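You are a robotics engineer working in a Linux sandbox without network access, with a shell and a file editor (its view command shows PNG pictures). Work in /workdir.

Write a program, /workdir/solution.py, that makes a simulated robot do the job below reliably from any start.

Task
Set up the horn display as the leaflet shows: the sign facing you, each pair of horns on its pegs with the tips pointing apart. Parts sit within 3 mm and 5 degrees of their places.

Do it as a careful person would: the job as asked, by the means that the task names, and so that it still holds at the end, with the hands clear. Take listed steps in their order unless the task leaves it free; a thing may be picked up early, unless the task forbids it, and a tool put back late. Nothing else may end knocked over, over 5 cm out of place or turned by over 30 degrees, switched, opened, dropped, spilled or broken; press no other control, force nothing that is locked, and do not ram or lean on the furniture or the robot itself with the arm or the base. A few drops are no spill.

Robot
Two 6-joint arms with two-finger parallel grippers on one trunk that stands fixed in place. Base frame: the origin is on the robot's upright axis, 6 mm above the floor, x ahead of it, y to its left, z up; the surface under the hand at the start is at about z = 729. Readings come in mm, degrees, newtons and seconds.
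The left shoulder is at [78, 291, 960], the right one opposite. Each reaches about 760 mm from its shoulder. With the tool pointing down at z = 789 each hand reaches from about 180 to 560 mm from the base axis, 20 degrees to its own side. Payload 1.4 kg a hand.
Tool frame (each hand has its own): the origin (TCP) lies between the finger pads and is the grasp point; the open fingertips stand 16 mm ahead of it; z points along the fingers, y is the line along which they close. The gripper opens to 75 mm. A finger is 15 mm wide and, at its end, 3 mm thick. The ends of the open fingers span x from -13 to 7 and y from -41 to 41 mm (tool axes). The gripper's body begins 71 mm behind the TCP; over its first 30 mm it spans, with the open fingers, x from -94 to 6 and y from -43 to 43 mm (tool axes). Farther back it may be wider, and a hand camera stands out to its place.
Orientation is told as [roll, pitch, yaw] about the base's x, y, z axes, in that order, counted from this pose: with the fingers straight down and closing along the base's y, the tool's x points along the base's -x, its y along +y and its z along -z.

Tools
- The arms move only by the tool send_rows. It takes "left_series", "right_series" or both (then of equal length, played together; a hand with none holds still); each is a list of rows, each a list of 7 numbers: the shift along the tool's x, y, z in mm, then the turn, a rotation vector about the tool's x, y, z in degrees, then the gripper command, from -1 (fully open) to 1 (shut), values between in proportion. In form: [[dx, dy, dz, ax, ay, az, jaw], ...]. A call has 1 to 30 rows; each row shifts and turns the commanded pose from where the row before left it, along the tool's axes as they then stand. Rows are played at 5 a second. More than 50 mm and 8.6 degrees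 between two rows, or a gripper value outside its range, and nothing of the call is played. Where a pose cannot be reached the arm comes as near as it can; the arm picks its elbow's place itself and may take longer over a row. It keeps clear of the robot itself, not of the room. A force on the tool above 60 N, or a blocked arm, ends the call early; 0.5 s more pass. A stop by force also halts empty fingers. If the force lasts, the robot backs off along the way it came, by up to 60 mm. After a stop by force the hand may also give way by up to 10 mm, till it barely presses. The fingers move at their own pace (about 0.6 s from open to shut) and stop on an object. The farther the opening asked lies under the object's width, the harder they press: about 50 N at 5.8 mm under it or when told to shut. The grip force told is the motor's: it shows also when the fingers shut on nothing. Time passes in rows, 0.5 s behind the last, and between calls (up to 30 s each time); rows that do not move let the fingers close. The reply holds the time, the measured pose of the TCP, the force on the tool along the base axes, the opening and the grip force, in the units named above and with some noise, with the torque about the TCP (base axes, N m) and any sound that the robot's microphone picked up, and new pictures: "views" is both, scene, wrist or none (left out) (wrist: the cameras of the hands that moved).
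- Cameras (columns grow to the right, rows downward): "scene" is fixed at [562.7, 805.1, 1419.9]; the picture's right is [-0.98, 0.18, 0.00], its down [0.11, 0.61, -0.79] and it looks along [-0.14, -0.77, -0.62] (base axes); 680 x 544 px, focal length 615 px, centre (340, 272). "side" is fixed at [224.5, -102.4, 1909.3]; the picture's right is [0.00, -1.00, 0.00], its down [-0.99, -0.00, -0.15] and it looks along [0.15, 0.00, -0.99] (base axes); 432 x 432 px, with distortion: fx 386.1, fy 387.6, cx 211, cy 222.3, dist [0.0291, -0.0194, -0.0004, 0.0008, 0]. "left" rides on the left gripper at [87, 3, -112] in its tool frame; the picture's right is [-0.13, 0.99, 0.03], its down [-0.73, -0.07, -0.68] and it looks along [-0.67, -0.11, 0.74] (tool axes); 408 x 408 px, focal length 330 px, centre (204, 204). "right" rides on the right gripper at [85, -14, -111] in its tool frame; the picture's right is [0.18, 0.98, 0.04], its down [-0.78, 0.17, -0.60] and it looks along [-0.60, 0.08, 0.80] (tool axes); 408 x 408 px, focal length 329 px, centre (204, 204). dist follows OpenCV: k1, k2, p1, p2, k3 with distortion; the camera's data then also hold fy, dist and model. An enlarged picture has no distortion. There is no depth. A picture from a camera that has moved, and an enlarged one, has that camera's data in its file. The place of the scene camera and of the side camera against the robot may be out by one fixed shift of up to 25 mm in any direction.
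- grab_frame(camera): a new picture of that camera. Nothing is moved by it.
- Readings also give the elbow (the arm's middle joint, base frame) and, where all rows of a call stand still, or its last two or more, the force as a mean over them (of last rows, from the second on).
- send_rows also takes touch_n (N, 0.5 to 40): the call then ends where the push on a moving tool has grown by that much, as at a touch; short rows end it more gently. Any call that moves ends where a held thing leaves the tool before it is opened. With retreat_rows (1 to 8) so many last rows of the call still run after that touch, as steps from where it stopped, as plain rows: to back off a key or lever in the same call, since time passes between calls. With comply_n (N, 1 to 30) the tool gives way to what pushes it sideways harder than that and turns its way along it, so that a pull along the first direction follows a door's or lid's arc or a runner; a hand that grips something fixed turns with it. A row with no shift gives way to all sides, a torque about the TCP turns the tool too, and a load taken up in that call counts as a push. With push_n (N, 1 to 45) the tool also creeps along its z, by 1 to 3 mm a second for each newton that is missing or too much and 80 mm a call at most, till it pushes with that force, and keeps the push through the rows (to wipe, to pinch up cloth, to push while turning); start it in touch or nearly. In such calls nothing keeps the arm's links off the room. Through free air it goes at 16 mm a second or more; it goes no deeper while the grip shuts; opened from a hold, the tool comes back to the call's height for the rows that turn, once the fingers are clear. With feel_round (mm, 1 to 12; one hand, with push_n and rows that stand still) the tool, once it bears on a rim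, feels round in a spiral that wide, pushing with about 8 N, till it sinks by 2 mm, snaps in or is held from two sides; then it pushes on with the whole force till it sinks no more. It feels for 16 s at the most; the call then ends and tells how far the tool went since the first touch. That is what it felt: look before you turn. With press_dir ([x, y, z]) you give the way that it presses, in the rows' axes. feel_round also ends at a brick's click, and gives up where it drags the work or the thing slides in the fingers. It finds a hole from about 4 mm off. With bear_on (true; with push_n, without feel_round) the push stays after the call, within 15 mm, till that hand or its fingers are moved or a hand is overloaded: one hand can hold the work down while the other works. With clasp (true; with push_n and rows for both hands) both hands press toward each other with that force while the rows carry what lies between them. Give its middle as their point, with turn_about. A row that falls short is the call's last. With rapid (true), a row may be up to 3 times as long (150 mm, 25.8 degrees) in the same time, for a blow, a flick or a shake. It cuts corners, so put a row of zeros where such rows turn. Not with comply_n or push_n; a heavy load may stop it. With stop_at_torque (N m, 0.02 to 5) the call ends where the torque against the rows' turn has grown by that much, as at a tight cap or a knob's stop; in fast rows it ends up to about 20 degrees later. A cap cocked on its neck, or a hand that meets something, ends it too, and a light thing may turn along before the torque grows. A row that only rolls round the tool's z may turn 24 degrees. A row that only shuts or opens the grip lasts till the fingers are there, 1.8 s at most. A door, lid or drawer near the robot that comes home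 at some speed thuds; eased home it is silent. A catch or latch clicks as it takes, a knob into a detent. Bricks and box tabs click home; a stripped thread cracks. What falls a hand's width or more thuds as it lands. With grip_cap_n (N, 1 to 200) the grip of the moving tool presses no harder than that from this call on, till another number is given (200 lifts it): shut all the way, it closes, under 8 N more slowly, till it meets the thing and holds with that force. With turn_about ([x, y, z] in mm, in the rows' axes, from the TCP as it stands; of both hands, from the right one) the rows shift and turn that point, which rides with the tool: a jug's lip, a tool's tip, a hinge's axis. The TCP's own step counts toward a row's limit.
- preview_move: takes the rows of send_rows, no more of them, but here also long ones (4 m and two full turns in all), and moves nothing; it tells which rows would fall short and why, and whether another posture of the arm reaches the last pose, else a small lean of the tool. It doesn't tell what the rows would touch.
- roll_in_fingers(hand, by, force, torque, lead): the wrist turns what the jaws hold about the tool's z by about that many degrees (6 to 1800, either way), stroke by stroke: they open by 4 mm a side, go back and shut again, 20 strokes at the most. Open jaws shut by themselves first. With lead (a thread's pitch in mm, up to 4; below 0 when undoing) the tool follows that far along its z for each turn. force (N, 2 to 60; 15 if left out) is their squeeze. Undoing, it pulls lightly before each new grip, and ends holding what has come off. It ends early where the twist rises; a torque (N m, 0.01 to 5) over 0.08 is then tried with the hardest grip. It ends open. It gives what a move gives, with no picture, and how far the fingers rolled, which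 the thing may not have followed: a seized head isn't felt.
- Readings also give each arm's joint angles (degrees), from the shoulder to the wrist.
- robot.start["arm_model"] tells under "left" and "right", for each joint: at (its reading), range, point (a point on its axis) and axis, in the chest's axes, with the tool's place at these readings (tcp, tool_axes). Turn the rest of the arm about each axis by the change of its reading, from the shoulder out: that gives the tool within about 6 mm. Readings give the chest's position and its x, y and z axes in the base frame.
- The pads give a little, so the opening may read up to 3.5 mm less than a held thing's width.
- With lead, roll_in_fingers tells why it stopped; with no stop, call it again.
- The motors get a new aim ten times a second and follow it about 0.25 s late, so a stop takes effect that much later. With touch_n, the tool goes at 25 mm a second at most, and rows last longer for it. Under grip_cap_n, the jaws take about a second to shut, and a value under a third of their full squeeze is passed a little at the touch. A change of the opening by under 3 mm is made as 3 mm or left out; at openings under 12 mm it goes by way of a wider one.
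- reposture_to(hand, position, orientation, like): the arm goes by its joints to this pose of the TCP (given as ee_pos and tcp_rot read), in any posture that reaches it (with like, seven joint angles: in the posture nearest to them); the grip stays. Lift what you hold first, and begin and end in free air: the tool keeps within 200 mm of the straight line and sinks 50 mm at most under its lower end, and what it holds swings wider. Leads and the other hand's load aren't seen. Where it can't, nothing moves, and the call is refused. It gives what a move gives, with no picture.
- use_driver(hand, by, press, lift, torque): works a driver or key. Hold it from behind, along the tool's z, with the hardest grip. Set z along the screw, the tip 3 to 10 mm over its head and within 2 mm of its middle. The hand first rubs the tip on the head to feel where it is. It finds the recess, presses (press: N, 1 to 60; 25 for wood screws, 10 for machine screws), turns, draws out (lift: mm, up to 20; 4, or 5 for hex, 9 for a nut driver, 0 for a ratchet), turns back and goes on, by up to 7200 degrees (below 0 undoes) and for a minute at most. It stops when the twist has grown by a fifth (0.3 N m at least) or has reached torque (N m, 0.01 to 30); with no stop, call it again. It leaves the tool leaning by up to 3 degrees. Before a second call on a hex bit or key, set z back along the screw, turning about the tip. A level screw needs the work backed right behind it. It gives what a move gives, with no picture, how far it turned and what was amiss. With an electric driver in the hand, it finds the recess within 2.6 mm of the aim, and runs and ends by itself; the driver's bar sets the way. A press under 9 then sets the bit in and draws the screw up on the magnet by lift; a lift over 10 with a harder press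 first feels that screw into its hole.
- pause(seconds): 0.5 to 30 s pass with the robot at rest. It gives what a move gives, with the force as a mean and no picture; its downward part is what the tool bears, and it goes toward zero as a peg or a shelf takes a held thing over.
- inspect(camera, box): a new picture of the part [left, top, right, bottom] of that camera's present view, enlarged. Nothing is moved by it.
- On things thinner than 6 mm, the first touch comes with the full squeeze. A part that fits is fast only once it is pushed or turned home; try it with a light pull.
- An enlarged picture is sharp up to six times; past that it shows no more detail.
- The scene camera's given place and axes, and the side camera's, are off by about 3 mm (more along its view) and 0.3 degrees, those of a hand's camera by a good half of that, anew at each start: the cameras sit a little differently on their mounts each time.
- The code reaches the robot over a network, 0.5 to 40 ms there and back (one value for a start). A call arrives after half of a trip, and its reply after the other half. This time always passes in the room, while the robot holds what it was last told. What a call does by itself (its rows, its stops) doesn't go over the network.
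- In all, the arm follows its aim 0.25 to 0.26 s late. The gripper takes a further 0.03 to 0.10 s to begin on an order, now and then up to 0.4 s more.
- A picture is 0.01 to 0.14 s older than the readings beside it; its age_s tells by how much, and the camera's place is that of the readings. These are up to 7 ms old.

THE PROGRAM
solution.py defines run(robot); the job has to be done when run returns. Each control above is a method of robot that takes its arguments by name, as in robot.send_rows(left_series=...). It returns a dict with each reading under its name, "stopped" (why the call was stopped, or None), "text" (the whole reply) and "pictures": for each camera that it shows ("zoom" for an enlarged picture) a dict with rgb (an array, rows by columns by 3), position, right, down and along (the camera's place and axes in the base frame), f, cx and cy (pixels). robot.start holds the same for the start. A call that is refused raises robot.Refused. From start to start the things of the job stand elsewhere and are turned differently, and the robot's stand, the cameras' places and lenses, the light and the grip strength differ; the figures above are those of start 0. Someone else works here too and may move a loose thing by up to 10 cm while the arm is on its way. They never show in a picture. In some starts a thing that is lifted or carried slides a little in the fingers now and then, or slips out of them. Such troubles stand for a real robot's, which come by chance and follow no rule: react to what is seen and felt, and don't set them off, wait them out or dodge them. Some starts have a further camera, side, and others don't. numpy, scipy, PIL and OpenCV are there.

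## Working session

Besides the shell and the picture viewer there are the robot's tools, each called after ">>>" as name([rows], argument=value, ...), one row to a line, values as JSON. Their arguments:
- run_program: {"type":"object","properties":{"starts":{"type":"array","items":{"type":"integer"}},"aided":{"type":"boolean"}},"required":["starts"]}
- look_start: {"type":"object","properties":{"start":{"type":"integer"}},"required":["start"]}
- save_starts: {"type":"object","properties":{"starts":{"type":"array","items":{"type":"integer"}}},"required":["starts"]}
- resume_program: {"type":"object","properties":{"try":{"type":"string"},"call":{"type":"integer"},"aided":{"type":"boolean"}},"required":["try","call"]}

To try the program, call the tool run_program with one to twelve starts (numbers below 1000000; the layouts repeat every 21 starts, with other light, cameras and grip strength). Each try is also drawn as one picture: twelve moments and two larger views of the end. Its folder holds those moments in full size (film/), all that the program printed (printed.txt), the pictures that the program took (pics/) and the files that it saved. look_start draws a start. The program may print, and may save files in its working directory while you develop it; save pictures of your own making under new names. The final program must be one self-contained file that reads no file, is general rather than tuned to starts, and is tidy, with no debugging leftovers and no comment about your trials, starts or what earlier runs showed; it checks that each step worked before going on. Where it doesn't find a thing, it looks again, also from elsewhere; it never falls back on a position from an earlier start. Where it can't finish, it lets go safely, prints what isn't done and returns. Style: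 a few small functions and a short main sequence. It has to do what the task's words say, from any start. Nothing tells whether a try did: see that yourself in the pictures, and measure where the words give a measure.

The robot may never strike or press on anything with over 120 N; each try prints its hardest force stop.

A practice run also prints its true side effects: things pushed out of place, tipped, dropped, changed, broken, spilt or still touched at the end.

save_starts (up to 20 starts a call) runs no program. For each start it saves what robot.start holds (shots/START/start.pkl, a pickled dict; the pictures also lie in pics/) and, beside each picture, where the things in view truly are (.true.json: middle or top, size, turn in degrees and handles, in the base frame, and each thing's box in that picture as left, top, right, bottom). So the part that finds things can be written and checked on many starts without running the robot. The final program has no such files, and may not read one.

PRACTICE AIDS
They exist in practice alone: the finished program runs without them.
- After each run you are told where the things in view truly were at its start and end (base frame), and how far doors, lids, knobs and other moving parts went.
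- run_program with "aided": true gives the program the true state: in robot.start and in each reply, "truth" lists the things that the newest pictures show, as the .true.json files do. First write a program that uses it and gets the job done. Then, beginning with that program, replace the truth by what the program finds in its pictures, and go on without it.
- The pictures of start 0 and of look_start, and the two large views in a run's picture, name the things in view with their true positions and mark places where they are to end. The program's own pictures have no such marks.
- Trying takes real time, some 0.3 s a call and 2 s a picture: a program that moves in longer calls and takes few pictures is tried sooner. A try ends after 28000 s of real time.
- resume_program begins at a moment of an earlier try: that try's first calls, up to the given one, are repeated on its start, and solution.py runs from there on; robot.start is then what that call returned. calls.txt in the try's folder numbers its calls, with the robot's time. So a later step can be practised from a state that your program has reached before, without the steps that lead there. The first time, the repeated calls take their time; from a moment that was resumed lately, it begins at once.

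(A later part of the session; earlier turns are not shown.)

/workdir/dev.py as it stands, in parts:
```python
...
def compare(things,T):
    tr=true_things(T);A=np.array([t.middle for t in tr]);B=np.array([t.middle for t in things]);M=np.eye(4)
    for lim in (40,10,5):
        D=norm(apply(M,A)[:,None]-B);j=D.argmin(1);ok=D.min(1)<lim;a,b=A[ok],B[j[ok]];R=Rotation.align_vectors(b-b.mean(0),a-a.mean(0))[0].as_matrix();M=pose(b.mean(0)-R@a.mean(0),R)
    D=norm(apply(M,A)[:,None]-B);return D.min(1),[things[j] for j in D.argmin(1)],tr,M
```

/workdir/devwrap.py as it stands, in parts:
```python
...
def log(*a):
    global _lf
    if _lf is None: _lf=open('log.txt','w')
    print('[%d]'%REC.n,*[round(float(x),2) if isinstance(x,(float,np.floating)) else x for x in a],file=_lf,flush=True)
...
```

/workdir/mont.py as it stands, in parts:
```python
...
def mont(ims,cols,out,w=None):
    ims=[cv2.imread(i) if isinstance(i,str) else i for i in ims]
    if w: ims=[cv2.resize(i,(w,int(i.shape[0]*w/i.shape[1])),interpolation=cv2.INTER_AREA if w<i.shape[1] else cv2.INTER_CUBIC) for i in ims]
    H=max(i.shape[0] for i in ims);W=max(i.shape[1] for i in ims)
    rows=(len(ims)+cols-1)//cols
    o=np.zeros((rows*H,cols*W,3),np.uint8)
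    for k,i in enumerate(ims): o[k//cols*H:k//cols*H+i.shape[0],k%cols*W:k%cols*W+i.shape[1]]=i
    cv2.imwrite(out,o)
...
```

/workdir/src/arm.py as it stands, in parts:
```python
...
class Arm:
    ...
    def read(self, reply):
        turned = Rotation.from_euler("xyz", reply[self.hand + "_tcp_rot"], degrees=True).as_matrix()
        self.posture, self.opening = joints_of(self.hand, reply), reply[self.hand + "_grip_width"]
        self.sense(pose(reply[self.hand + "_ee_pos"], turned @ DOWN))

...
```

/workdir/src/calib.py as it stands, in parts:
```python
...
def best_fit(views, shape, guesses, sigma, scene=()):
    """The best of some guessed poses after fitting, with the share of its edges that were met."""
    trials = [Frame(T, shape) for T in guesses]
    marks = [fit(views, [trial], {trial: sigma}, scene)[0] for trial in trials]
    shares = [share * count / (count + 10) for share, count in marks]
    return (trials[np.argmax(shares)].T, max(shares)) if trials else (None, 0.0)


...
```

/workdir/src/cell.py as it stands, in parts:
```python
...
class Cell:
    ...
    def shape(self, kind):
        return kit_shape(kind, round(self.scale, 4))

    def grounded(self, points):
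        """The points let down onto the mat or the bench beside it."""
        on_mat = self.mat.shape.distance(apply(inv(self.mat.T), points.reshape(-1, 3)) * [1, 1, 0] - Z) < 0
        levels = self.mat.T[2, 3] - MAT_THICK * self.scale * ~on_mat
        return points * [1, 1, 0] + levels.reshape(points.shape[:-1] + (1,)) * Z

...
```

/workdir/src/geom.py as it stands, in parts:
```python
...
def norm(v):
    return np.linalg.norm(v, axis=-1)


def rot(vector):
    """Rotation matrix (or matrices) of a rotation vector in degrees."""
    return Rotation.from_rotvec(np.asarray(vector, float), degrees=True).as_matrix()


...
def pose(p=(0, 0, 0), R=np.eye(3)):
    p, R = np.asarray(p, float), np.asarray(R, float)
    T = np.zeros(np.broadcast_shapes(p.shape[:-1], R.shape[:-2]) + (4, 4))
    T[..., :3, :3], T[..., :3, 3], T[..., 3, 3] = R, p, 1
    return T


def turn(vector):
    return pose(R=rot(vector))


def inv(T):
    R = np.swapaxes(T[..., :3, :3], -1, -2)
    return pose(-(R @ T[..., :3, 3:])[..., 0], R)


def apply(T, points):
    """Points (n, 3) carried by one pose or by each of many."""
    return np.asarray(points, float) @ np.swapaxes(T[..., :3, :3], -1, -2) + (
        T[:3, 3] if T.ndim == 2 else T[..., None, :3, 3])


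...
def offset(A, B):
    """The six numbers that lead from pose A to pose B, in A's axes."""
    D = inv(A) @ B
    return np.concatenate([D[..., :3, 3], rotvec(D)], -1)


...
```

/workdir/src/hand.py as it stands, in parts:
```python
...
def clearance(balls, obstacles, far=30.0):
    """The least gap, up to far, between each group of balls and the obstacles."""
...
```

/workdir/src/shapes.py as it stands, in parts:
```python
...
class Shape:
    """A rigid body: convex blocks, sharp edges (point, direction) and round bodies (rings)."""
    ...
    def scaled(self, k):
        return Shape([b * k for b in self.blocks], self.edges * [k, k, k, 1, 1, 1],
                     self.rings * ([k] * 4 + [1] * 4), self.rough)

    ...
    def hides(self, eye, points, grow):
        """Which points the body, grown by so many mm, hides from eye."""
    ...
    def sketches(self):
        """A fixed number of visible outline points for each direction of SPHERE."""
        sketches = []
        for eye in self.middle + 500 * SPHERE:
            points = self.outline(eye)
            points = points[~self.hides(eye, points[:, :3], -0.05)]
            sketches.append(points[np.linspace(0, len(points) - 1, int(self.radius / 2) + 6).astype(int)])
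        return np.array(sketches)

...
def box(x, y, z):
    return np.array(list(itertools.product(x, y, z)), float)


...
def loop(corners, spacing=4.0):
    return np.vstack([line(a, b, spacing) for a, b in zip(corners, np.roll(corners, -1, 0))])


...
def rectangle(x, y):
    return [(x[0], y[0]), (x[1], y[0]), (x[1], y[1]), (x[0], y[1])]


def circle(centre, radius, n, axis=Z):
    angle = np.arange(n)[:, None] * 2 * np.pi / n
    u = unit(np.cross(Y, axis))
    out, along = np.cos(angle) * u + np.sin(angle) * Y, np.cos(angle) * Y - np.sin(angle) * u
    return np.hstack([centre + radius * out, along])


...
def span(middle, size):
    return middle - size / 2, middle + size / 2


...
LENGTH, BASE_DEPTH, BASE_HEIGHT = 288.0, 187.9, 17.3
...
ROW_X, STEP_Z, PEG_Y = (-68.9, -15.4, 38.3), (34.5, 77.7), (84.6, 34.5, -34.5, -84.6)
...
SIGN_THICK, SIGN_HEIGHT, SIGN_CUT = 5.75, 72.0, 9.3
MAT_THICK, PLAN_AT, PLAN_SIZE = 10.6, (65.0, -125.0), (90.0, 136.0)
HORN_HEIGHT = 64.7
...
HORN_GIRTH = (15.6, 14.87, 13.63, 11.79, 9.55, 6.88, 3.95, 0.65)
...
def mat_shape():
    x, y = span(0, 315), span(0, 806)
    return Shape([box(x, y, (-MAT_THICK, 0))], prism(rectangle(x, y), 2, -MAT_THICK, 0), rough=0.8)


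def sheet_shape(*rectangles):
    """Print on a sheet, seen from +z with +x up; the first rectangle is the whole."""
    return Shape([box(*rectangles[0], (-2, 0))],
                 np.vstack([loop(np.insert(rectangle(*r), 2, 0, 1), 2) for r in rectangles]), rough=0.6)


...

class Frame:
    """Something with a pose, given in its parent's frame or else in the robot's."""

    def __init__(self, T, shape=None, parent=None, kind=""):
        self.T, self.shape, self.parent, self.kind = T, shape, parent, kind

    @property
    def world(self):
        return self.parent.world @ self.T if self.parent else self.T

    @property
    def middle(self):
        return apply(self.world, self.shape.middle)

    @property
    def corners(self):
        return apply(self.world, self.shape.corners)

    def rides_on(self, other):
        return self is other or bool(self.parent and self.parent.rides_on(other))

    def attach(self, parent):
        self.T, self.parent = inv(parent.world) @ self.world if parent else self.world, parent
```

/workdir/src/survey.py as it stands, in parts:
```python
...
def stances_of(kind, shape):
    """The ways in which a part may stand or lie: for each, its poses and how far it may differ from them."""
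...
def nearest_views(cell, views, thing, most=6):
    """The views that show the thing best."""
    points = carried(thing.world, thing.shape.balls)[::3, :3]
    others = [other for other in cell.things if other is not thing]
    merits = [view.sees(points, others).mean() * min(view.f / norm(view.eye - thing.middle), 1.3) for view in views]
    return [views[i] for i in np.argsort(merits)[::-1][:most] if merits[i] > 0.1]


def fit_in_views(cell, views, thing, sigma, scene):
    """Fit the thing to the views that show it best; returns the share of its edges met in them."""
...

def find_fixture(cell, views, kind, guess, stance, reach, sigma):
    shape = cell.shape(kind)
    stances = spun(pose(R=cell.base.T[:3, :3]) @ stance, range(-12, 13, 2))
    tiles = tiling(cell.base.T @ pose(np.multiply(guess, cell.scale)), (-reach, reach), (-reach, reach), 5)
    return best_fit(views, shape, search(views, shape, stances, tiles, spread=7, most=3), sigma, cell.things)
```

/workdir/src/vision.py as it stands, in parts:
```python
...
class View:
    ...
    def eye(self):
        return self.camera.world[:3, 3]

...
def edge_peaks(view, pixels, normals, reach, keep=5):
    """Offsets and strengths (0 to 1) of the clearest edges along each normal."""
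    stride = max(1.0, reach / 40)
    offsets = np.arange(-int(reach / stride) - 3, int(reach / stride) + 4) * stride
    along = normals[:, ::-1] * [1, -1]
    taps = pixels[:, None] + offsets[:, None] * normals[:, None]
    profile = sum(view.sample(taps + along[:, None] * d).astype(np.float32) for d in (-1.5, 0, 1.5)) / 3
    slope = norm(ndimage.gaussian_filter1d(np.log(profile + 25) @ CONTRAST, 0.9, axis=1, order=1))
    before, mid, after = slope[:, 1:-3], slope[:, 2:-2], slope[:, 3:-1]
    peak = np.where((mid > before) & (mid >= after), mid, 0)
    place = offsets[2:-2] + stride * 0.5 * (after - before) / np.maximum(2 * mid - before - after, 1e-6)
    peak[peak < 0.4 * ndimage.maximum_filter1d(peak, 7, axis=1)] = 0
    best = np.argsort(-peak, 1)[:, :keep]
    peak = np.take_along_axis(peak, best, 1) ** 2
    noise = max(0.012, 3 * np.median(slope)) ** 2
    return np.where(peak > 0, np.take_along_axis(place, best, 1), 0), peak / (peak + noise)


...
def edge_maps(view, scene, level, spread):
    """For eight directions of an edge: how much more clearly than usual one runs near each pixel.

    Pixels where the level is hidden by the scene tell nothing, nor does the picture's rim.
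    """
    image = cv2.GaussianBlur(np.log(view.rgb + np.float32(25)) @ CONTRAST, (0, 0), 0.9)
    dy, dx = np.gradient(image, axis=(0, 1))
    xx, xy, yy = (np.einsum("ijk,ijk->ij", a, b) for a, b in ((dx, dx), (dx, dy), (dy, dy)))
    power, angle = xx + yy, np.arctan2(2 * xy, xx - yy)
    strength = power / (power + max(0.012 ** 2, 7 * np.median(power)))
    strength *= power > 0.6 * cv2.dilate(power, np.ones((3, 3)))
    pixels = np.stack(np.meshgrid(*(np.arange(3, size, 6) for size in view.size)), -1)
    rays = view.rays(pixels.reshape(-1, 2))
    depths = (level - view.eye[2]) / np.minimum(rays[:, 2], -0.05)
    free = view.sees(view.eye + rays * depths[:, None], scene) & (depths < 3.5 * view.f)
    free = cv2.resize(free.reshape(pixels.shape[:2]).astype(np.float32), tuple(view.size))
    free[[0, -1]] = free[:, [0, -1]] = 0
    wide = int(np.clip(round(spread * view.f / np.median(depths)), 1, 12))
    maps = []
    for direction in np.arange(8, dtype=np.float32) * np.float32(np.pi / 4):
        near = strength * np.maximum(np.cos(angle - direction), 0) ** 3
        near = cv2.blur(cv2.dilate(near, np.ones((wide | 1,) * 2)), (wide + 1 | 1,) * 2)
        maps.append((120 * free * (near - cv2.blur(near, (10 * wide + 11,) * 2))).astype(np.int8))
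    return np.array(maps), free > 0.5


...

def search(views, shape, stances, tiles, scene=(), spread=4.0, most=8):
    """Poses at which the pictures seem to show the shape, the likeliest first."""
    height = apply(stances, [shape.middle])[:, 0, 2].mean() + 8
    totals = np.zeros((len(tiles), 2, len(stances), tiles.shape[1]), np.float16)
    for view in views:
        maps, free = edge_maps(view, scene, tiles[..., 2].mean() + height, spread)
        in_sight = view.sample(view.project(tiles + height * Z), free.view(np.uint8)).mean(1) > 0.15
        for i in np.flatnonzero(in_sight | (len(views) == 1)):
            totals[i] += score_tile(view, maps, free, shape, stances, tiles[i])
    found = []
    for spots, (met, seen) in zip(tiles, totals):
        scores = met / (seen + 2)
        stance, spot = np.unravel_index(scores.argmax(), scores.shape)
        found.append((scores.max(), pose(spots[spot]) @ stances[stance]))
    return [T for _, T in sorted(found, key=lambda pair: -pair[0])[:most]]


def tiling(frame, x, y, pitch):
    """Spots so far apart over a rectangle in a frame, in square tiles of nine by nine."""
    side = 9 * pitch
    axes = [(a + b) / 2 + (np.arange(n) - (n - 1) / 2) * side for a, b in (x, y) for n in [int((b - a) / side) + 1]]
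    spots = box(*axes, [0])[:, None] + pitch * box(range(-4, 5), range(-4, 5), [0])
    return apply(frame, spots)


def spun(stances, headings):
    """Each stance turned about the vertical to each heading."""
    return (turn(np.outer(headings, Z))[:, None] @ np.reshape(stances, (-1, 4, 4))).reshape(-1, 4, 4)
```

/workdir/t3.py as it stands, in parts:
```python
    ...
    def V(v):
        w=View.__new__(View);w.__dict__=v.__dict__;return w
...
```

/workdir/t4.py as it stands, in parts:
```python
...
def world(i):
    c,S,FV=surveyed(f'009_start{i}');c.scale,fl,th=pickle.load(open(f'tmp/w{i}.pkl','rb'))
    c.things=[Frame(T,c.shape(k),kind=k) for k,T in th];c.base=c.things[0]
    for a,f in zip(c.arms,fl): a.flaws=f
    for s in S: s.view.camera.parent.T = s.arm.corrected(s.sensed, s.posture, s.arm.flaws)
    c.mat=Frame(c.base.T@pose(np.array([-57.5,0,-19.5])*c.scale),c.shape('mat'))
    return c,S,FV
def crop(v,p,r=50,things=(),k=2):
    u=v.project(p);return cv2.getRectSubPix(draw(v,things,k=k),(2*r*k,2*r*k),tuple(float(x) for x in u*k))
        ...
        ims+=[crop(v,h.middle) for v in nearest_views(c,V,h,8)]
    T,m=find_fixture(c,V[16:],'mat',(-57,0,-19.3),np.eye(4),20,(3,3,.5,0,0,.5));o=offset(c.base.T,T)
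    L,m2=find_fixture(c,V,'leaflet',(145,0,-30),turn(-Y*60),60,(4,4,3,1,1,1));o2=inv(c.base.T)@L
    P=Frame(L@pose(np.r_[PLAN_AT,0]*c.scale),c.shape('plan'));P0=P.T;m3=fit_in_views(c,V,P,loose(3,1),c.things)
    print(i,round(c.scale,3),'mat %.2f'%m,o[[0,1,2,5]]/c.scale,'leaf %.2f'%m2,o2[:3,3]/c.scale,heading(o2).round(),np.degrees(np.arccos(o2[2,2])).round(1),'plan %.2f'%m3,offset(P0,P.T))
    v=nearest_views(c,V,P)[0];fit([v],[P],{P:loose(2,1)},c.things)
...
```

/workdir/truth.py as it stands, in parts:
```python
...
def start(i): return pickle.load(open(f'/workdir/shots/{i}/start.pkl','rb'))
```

View /workdir/tmp/a.png

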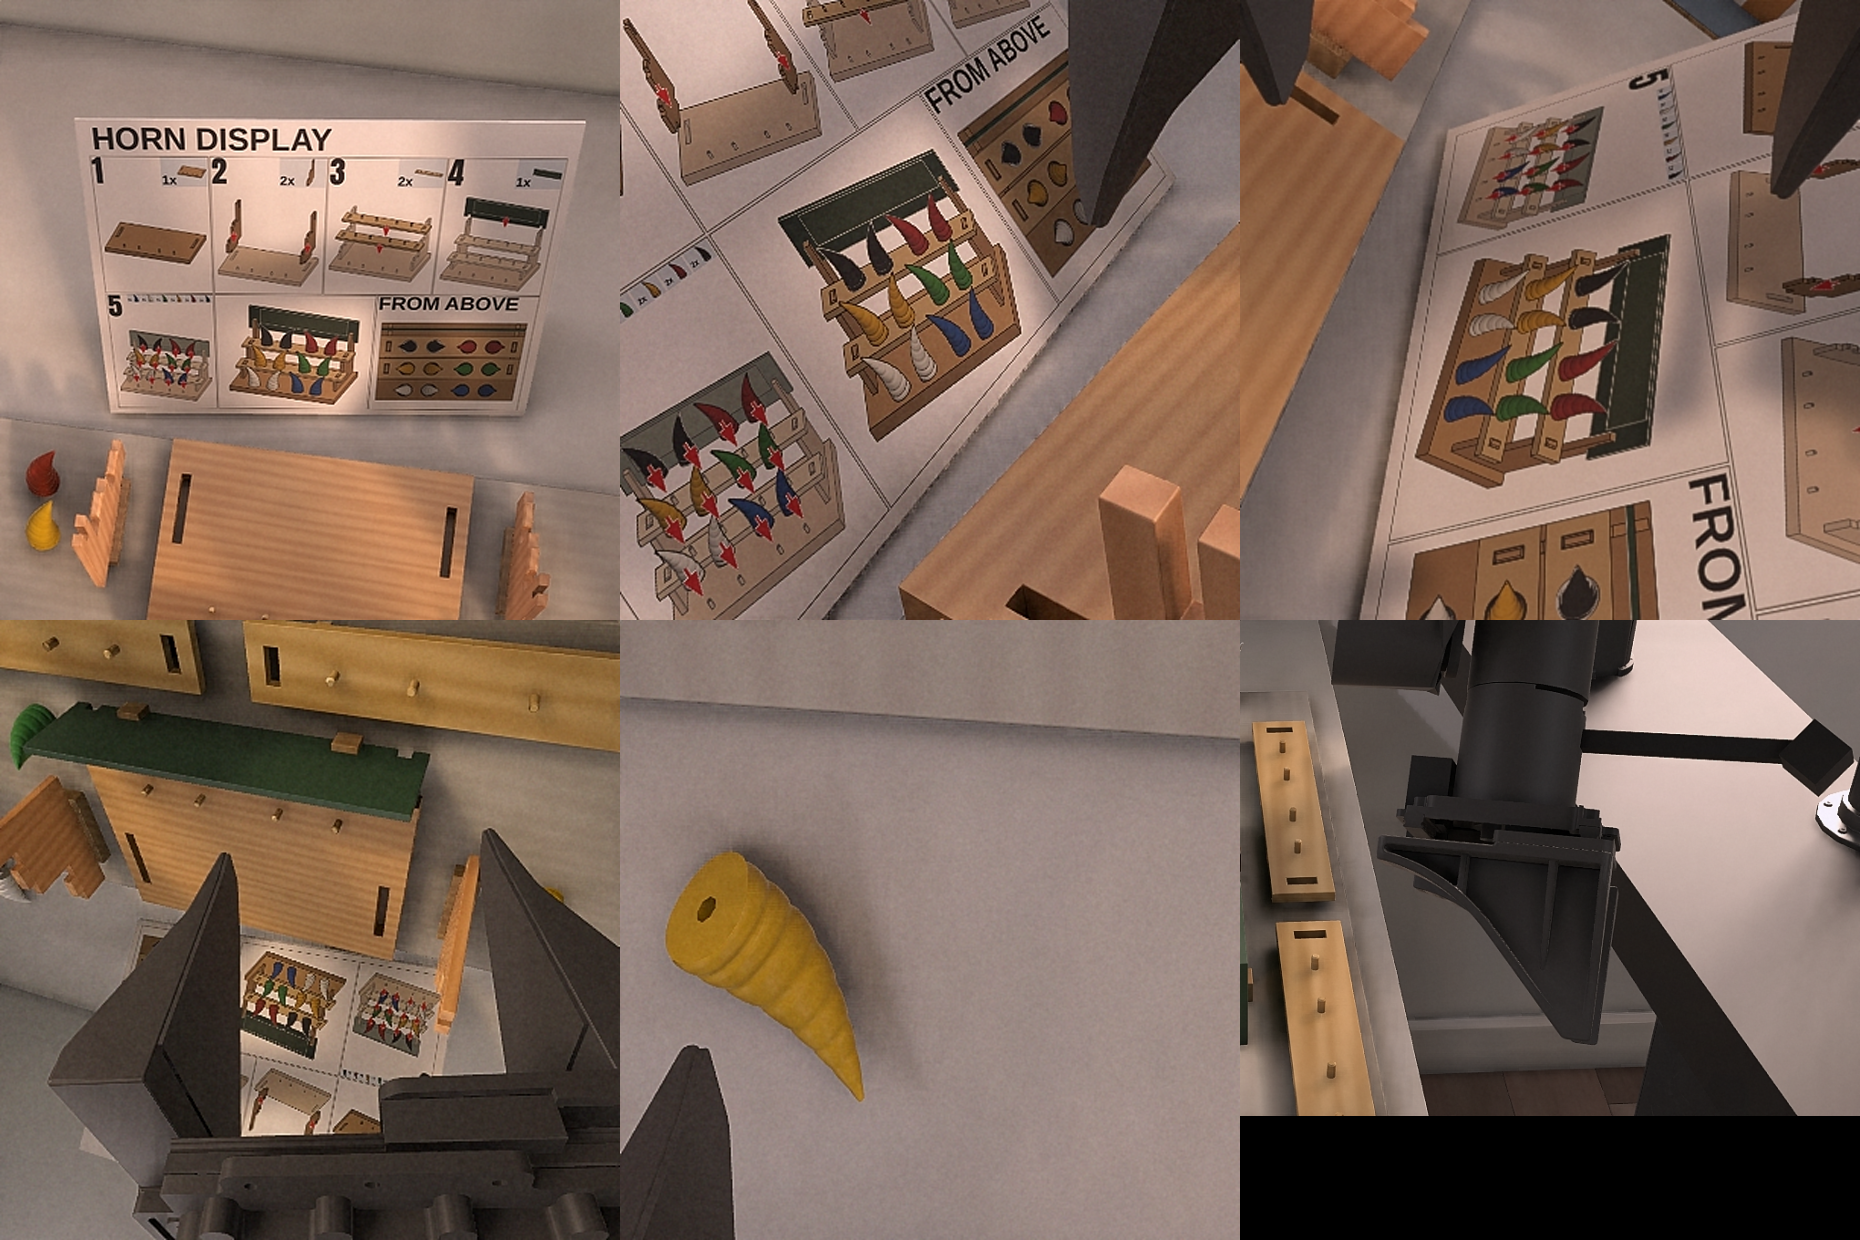

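```bash
cd /workdir && rm -f tmp/a.png tmp/b.jpg && python - <<'E'
s=open('src/shapes.py').read()
s=s.replace("            points = points[~self.hides(eye, points[:, :3], -0.05)]\n","            hidden = self.hides(eye, points[:, :3], -0.05)\n            points = points[~hidden | hidden.all()]\n")
open('src/shapes.py','w').write(s)
E
python t4.py | grep -v calls
```

```text
13 0.97 mat 0.48 [-58.5  -0.3 -18.7  -0.1] leaf 0.45 [162.1  34.6 -26.1] 5.0 61.7 plan 0.63 [ 1.5 -0.9  3.1 -3.3 -1.8  1.6]
0 1.042 mat 0.49 [-58.7   0.2 -18.8   0. ] leaf 0.53 [146.9  14.6 -29.7] 5.0 64.2 plan 0.75 [-1.1 -0.5 -1.5  0.4  0.8  0.5]
7 1.001 mat 0.44 [-57.6   0.3 -19.   -0.1] leaf 0.48 [133.3   2.7 -26.4] 2.0 60.5 plan 0.81 [ 0.5  0.1  0.6  0.3 -0.   0.1]
12 1.004 mat 0.58 [-58.1  -0.1 -19.6  -0. ] leaf 0.51 [167.2 -12.8 -25.4] 5.0 60.7 plan 0.84 [ 0.  -0.1  0.1  0.1 -0.1  0.3]
14 1.039 mat 0.39 [-57.9  -0.2 -19.3   0.1] leaf 0.50 [138.2  20.8 -28.2] 3.0 64.2 plan 0.71 [-1.1 -0.4 -1.5  0.4  1.1  0.1]
16 1.022 mat 0.39 [-58.9  -0.9 -19.3   0. ] leaf 0.58 [118.5 -18.1 -28.2] -1.0 61.6 plan 0.82 [-0.1  0.8 -0.2  0.1  0.3  0.2]
18 0.995 mat 0.46 [-58.2   0.4 -19.2   0.1] leaf 0.30 [124.7  64.6 -28.5] 7.0 60.9 plan 0.42 [ 5.6  0.2 -0.  -0.6  0.  -1.6]
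6 1.014 mat 0.38 [-58.2   0.4 -18.5  -0.1] leaf 0.48 [139.3 -30.2 -26.2] 1.0 60.1 plan 0.79 [-1.6  0.7 -0.6  0.3 -1.2  0.2]
```

View /workdir/tmp/a.png

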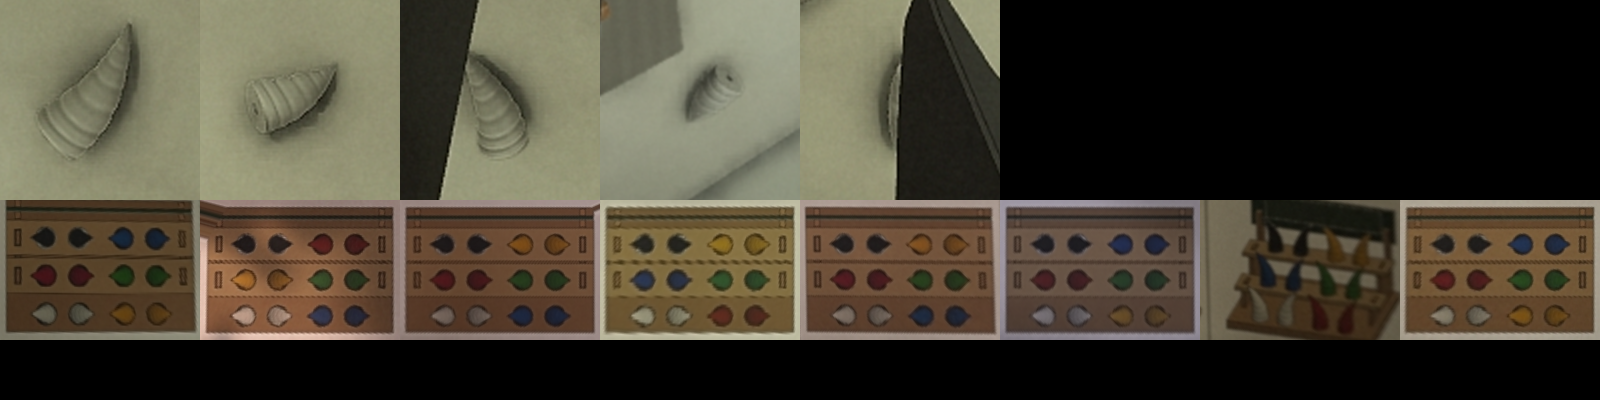

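```bash
cd /workdir && rm -f tmp/a.png && python - <<'E'
s=open('src/vision.py').read()
s=s.replace("strength = power / (power + max(0.012 ** 2, 7 * np.median(power)))","strength = power / (power + 7 * np.exp(cv2.blur(np.log(power + 2e-6), (41, 41))))").replace("noise = max(0.012, 3 * np.median(slope)) ** 2","noise = max(0.006, 2.5 * np.median(slope)) ** 2")
open('src/vision.py','w').write(s)
s=open('src/shapes.py').read()
a=s.index('def sheet_shape');b=s.index('class Frame')
s=s[:a]+'''def plan_shape():
    """The leaflet's drawing of the display from above, in the same axes as the display."""
    x, y = span(0, BASE_DEPTH), span(0, LENGTH)
    horns = [circle((row, peg, 0), HORN_GIRTH[0], 8) for row in ROW_X for peg in PEG_Y]
    outline = loop(np.insert(rectangle(x, y), 2, 0, 1), 2)
    return Shape([box(x, y, (-2, 0))], np.vstack([outline] + horns), rough=0.6).scaled(0.475)


def leaflet_shape():
    """The leaflet, +x up its face from the middle of its foot."""
    x, y = (0, 298), span(0, 418)
    outline = loop(np.insert(rectangle(x, y), 2, 0, 1), 3)
    return Shape([box(x, y, (-6, 0))], np.vstack([outline, plan_shape().edges + [*PLAN_AT, 0, 0, 0]]), rough=0.6)


@functools.lru_cache(maxsize=16)
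def kit_shape(kind, scale):
    makers = {"base": base_shape, "side": side_shape, "shelf": shelf_shape, "sign": sign_shape, "horn": horn_shape}
    return makers[kind]().scaled(scale)


'''+s[b:]
s=s.replace("MAT_THICK, PLAN_AT, PLAN_SIZE = 10.6, (65.0, -125.0), (90.0, 136.0)","MAT_THICK, PLAN_AT = 10.6, (65.0, -125.0, 0.0)")
open('src/shapes.py','w').write(s)
s=open('src/survey.py').read()
s=s[:s.index('def find_fixture')]+'''def find_beside_base(cell, views, shape, guess, reach, sigma):
    """A large thing that is expected within so many mm of a pose in the base's frame."""
    T = cell.base.T @ guess
    stances = spun(pose(R=T[:3, :3]), np.arange(-reach, reach + 1, 10) / 5)
    tiles = tiling(pose(T[:3, 3]), (-reach, reach), (-reach, reach), 5)
    return Frame(best_fit(views, shape, search(views, shape, stances, tiles, spread=7, most=3), sigma, cell.things)[0], shape)
'''
open('src/survey.py','w').write(s)
for f in('t3.py','t4.py'):
    s=open(f).read()
    s=s.replace("c.shape('mat')","mat_shape().scaled(c.scale)")
    s=s.replace("T,m=find_fixture(c,V[16:],'mat',(-57,0,-19.3),np.eye(4),20,(3,3,.5,0,0,.5));o=offset(c.base.T,T)","").replace("L,m2=find_fixture(c,V,'leaflet',(145,0,-30),turn(-Y*60),60,(4,4,3,1,1,1))","L=find_beside_base(c,V,leaflet_shape(),pose((145,0,-26),rot(-Y*60.5)),130,(4,4,2,1,1,1)).T").replace("np.r_[PLAN_AT,0]*c.scale),c.shape('plan')","PLAN_AT),plan_shape()").replace("'mat %.2f'%m,o[[0,1,2,5]]/c.scale,'leaf %.2f'%m2,","")
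    open(f,'w').write(s)
E
python t3.py 0 7 12 13 > tmp/o1 & python t3.py 14 16 18 6 | grep -v calls; wait; grep -v calls tmp/o1; python t4.py | grep -v calls
```

```text
14 [72 60] [65 21] [60 53 22] len 299.2/298 [0.6 1.8 2.8] [ -3.   -2.8 -19.2  -5.1  -4.5]
   horns [ 81  79  78  78  78  77  75 -74  70 -68  67  58  34  34  33  33] lying 2 t 15 3 19
   err [1 2 1 1 1 3 0 2 2 1 2 2 3 3 3 7]
16 [64 60 32] [60 34 26] [56 54 20] len 294.6/293 [0.5 1.3 2.5] [ -1.8  -3.7 -19.3  -5.   -4.9]
   horns [ 82  77  77  77  77  74  73  73  70  70  64 -59  38  33  33  32] lying 1 t 15 3 19
   err [2 3 1 2 2 2 4 1 3 3 2 1 2 3 2 2]
18 [59 51 30] [64] [53 51 23] len 286.7/287 [0.7 1.4 2.4] [ -3.5  -2.6 -19.6  -4.9  -5. ]
   horns [80 79 76 72 72 69 69 65 64 62 50 50 38 38 34 32] lying 0 t 16 3 21
   err [1 1 1 2 1 0 0 2 0 1 1 2 1 1 2 0]
6 [61 60] [65 23 20] [58 51 25] len 292.0/293 [0.8 2.5 4.9] [ -2.   -3.9 -19.4  -4.5  -3.7]
   horns [ 82  79  79  78  78 -72  71  68  67  66  66  59  36  36  36  35] lying 1 t 17 3 21
   err [1 1 1 2 1 2 1 1 2 1 3 1 2 2 1 1]
0 [66 64] [74 28] [55 52 26] len 300.3/299 [0.5 1.5 2.7] [ -2.1  -2.5 -19.2  -4.7  -5.6]
   horns [ 88  87  86  84  79  78  78  78  73  72 -57 -56  37  37  36  34] lying 2 t 15 3 21
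   err [1 1 2 1 1 4 2 1 2 3 1 2 2 2 1 2]
7 [69 62 25] [64 35 27] [55 53 44] len 288.0/288 [0.7 1.4 2.3] [ -3.5  -2.9 -19.2  -5.5  -4.6]
   horns [88 86 80 79 76 74 74 71 67 66 61 53 37 35 34 34] lying 0 t 17 3 20
   err [1 1 0 1 1 1 2 1 1 1 1 1 1 1 1 0]
12 [62 59 25] [66 35 31] [55 54 36] len 289.2/289 [0.4 0.9 1.5] [ -2.6  -3.1 -19.4  -4.6  -4.5]
   horns [ 85  82  80  76  74 -73  72  69 -67  61  57  53  38  37  35  33] lying 2 t 15 3 20
   err [1 1 1 1 1 1 1 1 3 0 1 2 2 2 1 1]
13 [69 66 28] [72 33 32] [58 56 38] len 279.4/279 [0.6 1.2 3.2] [ -2.2  -1.3 -18.8  -5.3  -4.5]
   horns [ 85  83  83  82  81  81  77  74 -72 -58  54 -44  40  39 -37 -36] lying 3 t 13 2 18
   err [  1   1   1   2   1   3   1   1   2   4   2   3   2   4 171   2]
13 0.97 [160.6  34.6 -24.6] 6.0 58.4 plan 0.78 [ 0.  -0.3 -1.1 -0.2 -0.4 -0.1]
0 1.043 [145.6   9.7 -26.9] 7.0 59.4 plan 0.78 [-0.4 -0.7 -1.2  0.2  0.9  0. ]
7 1.0 [132.4   2.7 -25.1] 2.0 60.1 plan 0.79 [ 0.2  0.1 -0.2  0.3  0.3  0.2]
12 1.004 [166.4 -13.4 -24.5] 5.0 59.8 plan 0.79 [ 0.1 -0.1 -0.   0.1  0.   0.3]
14 1.039 [137.5  16.4 -26.7] 5.0 59.9 plan 0.77 [ 0.  -0.4 -0.3  0.4  0.4 -0.1]
16 1.023 [118.  -21.5 -27.3] 0.0 59.1 plan 0.77 [ 0.2  0.8  0.1  0.2  0.  -0.1]
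18 0.995 [141.5 -93.8 -26.9] 7.0 60.7 plan 0.74 [0.3 0.3 0.3 0.5 0.4 0.1]
6 1.014 [138.4 -31.9 -25. ] 1.0 59.9 plan 0.79 [-1.2  0.6 -1.1  0.3  0.4  0.1]
```

```bash
cd /workdir && cat > t5.py <<'E'
from t4 import *
c,S,FV=world(13);V=[s.view for s in S]
e,m,tr,M=compare(c.things,c.robot.start['truth']);h=tr[14];h.T=M@h.T;print(h.tilt,apply(inv(c.base.T),h.middle),'false',apply(inv(c.base.T),c.things[-1].middle))
c.things.pop()
st=stances_of('horn',c.shape('horn'))[1];print(np.degrees(np.arccos(st[0][:8,2,2])))
R=search(V,c.shape('horn'),st[0],c.grounded(tiling(c.base.T,(-240,260),(-540,540),4)),c.things,5,30)
print(np.array([norm(apply(T,c.shape('horn').middle)-h.middle) for T in R]).round())
for T in R[:30]:
    t=Frame(T,c.shape('horn'))
    if norm(t.middle-h.middle)<30: print(fit_in_views(c,V,t,st[1],c.things),t.middle-h.middle,np.degrees(np.arccos(t.T[2,2])));b=t
print(np.array([apply(inv(c.base.T),T[:3,3])[:2] for T in R[:12]]).round().T)
E
python t5.py
```

```text
calls 101 real 4 cpu 4 MB 146
97 [ 109.1 -475.8  -19.1] false [155.6  98.7 -10. ]
[ 83.  88.  98. 102. 114. 102.  98.  88.]
[397. 381. 485. 429. 497. 382. 968. 536. 629. 369. 572. 606. 385. 988. 632. 600. 349. 593. 622.   9. 349. 667. 464. 582. 312. 534. 530. 677. 653. 308.]
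0.3532510601890931 [-0.7 -9.1 -1. ] 92.51462147839194
[[  72.   72.   69.   72.   72.  -87.  -61.   72.  -22.  -55.   69.   87.]
 [-109. -125.   36.  -77.   -9. -125.  455.   31.  125. -125.  124.  125.]]
```

```bash
cd /workdir && python - <<'E'
s=open('src/vision.py').read()
s=s.replace("spread=4.0, most=8):","spread=4.0, most=8, variants=1):")
s=s.replace('''        stance, spot = np.unravel_index(scores.argmax(), scores.shape)
        found.append((scores.max(), pose(spots[spot]) @ stances[stance]))
''','''        for i in np.argsort(-scores.max(1))[:variants]:
            found.append((scores[i].max(), pose(spots[scores[i].argmax()]) @ stances[i]))
''').replace('''    for spots, (met, seen) in zip(tiles, totals):
        scores = met / (seen + 2)
''','''    vacant = clearance(np.insert(tiles + 8 * Z, 3, 8, 2)[:, :, None], scene, 1.0) > 0
    for spots, (met, seen), allowed in zip(tiles, totals, vacant):
        scores = met / (seen + 2) * allowed
''')
open('src/vision.py','w').write(s)
E
sed -i 's/c.things,5,30)/c.things,5,30,4)/' t5.py; cat >> t5.py <<'E'
mont([crop(v,h.middle,45,[b],3) for v in nearest_views(c,V,b,6)],6,'tmp/a.png')
E
python t5.py
```

```text
calls 101 real 4 cpu 5 MB 146
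97 [ 109.1 -475.8  -19.1] false [155.6  98.7 -10. ]
[ 83.  88.  98. 102. 114. 102.  98.  88.]
[  9.   8.   8.   4. 464. 582. 534. 582. 578. 530. 677. 574. 653. 530. 534. 491. 653.  13.  12. 677. 653.  13. 546. 681. 464. 491.  12. 351. 653. 685.]
0.3532510601890931 [-0.7 -9.1 -1. ] 92.51462147839194
0.36598125359209405 [-1.3 -8.8 -2.5] 101.39161229584344
0.3527533854169177 [ 1.4 -6.7 -3.2] 115.38957173958482
0.36946448820057937 [ 0.7 -5.5 -2.2] 100.18022604736035
0.36666192517924245 [ -1.5 -10.9  -1.9] 94.09885153025732
0.36354057877577567 [-1.5 -9.8 -2.7] 99.5642749700376
0.31618294649165546 [ -1.2 -11.1  -0.8] 90.11658238232164
0.3082694593737313 [  0.3 -10.6  -5.5] 120.22394677455219
[[ 127.  126.  122.  132.  182.  159.  164.  157.  156.  164.  147.  155.]
 [-459. -458. -457. -460.   11.  135.   87.  135.  131.   83.  232.  128.]]
```

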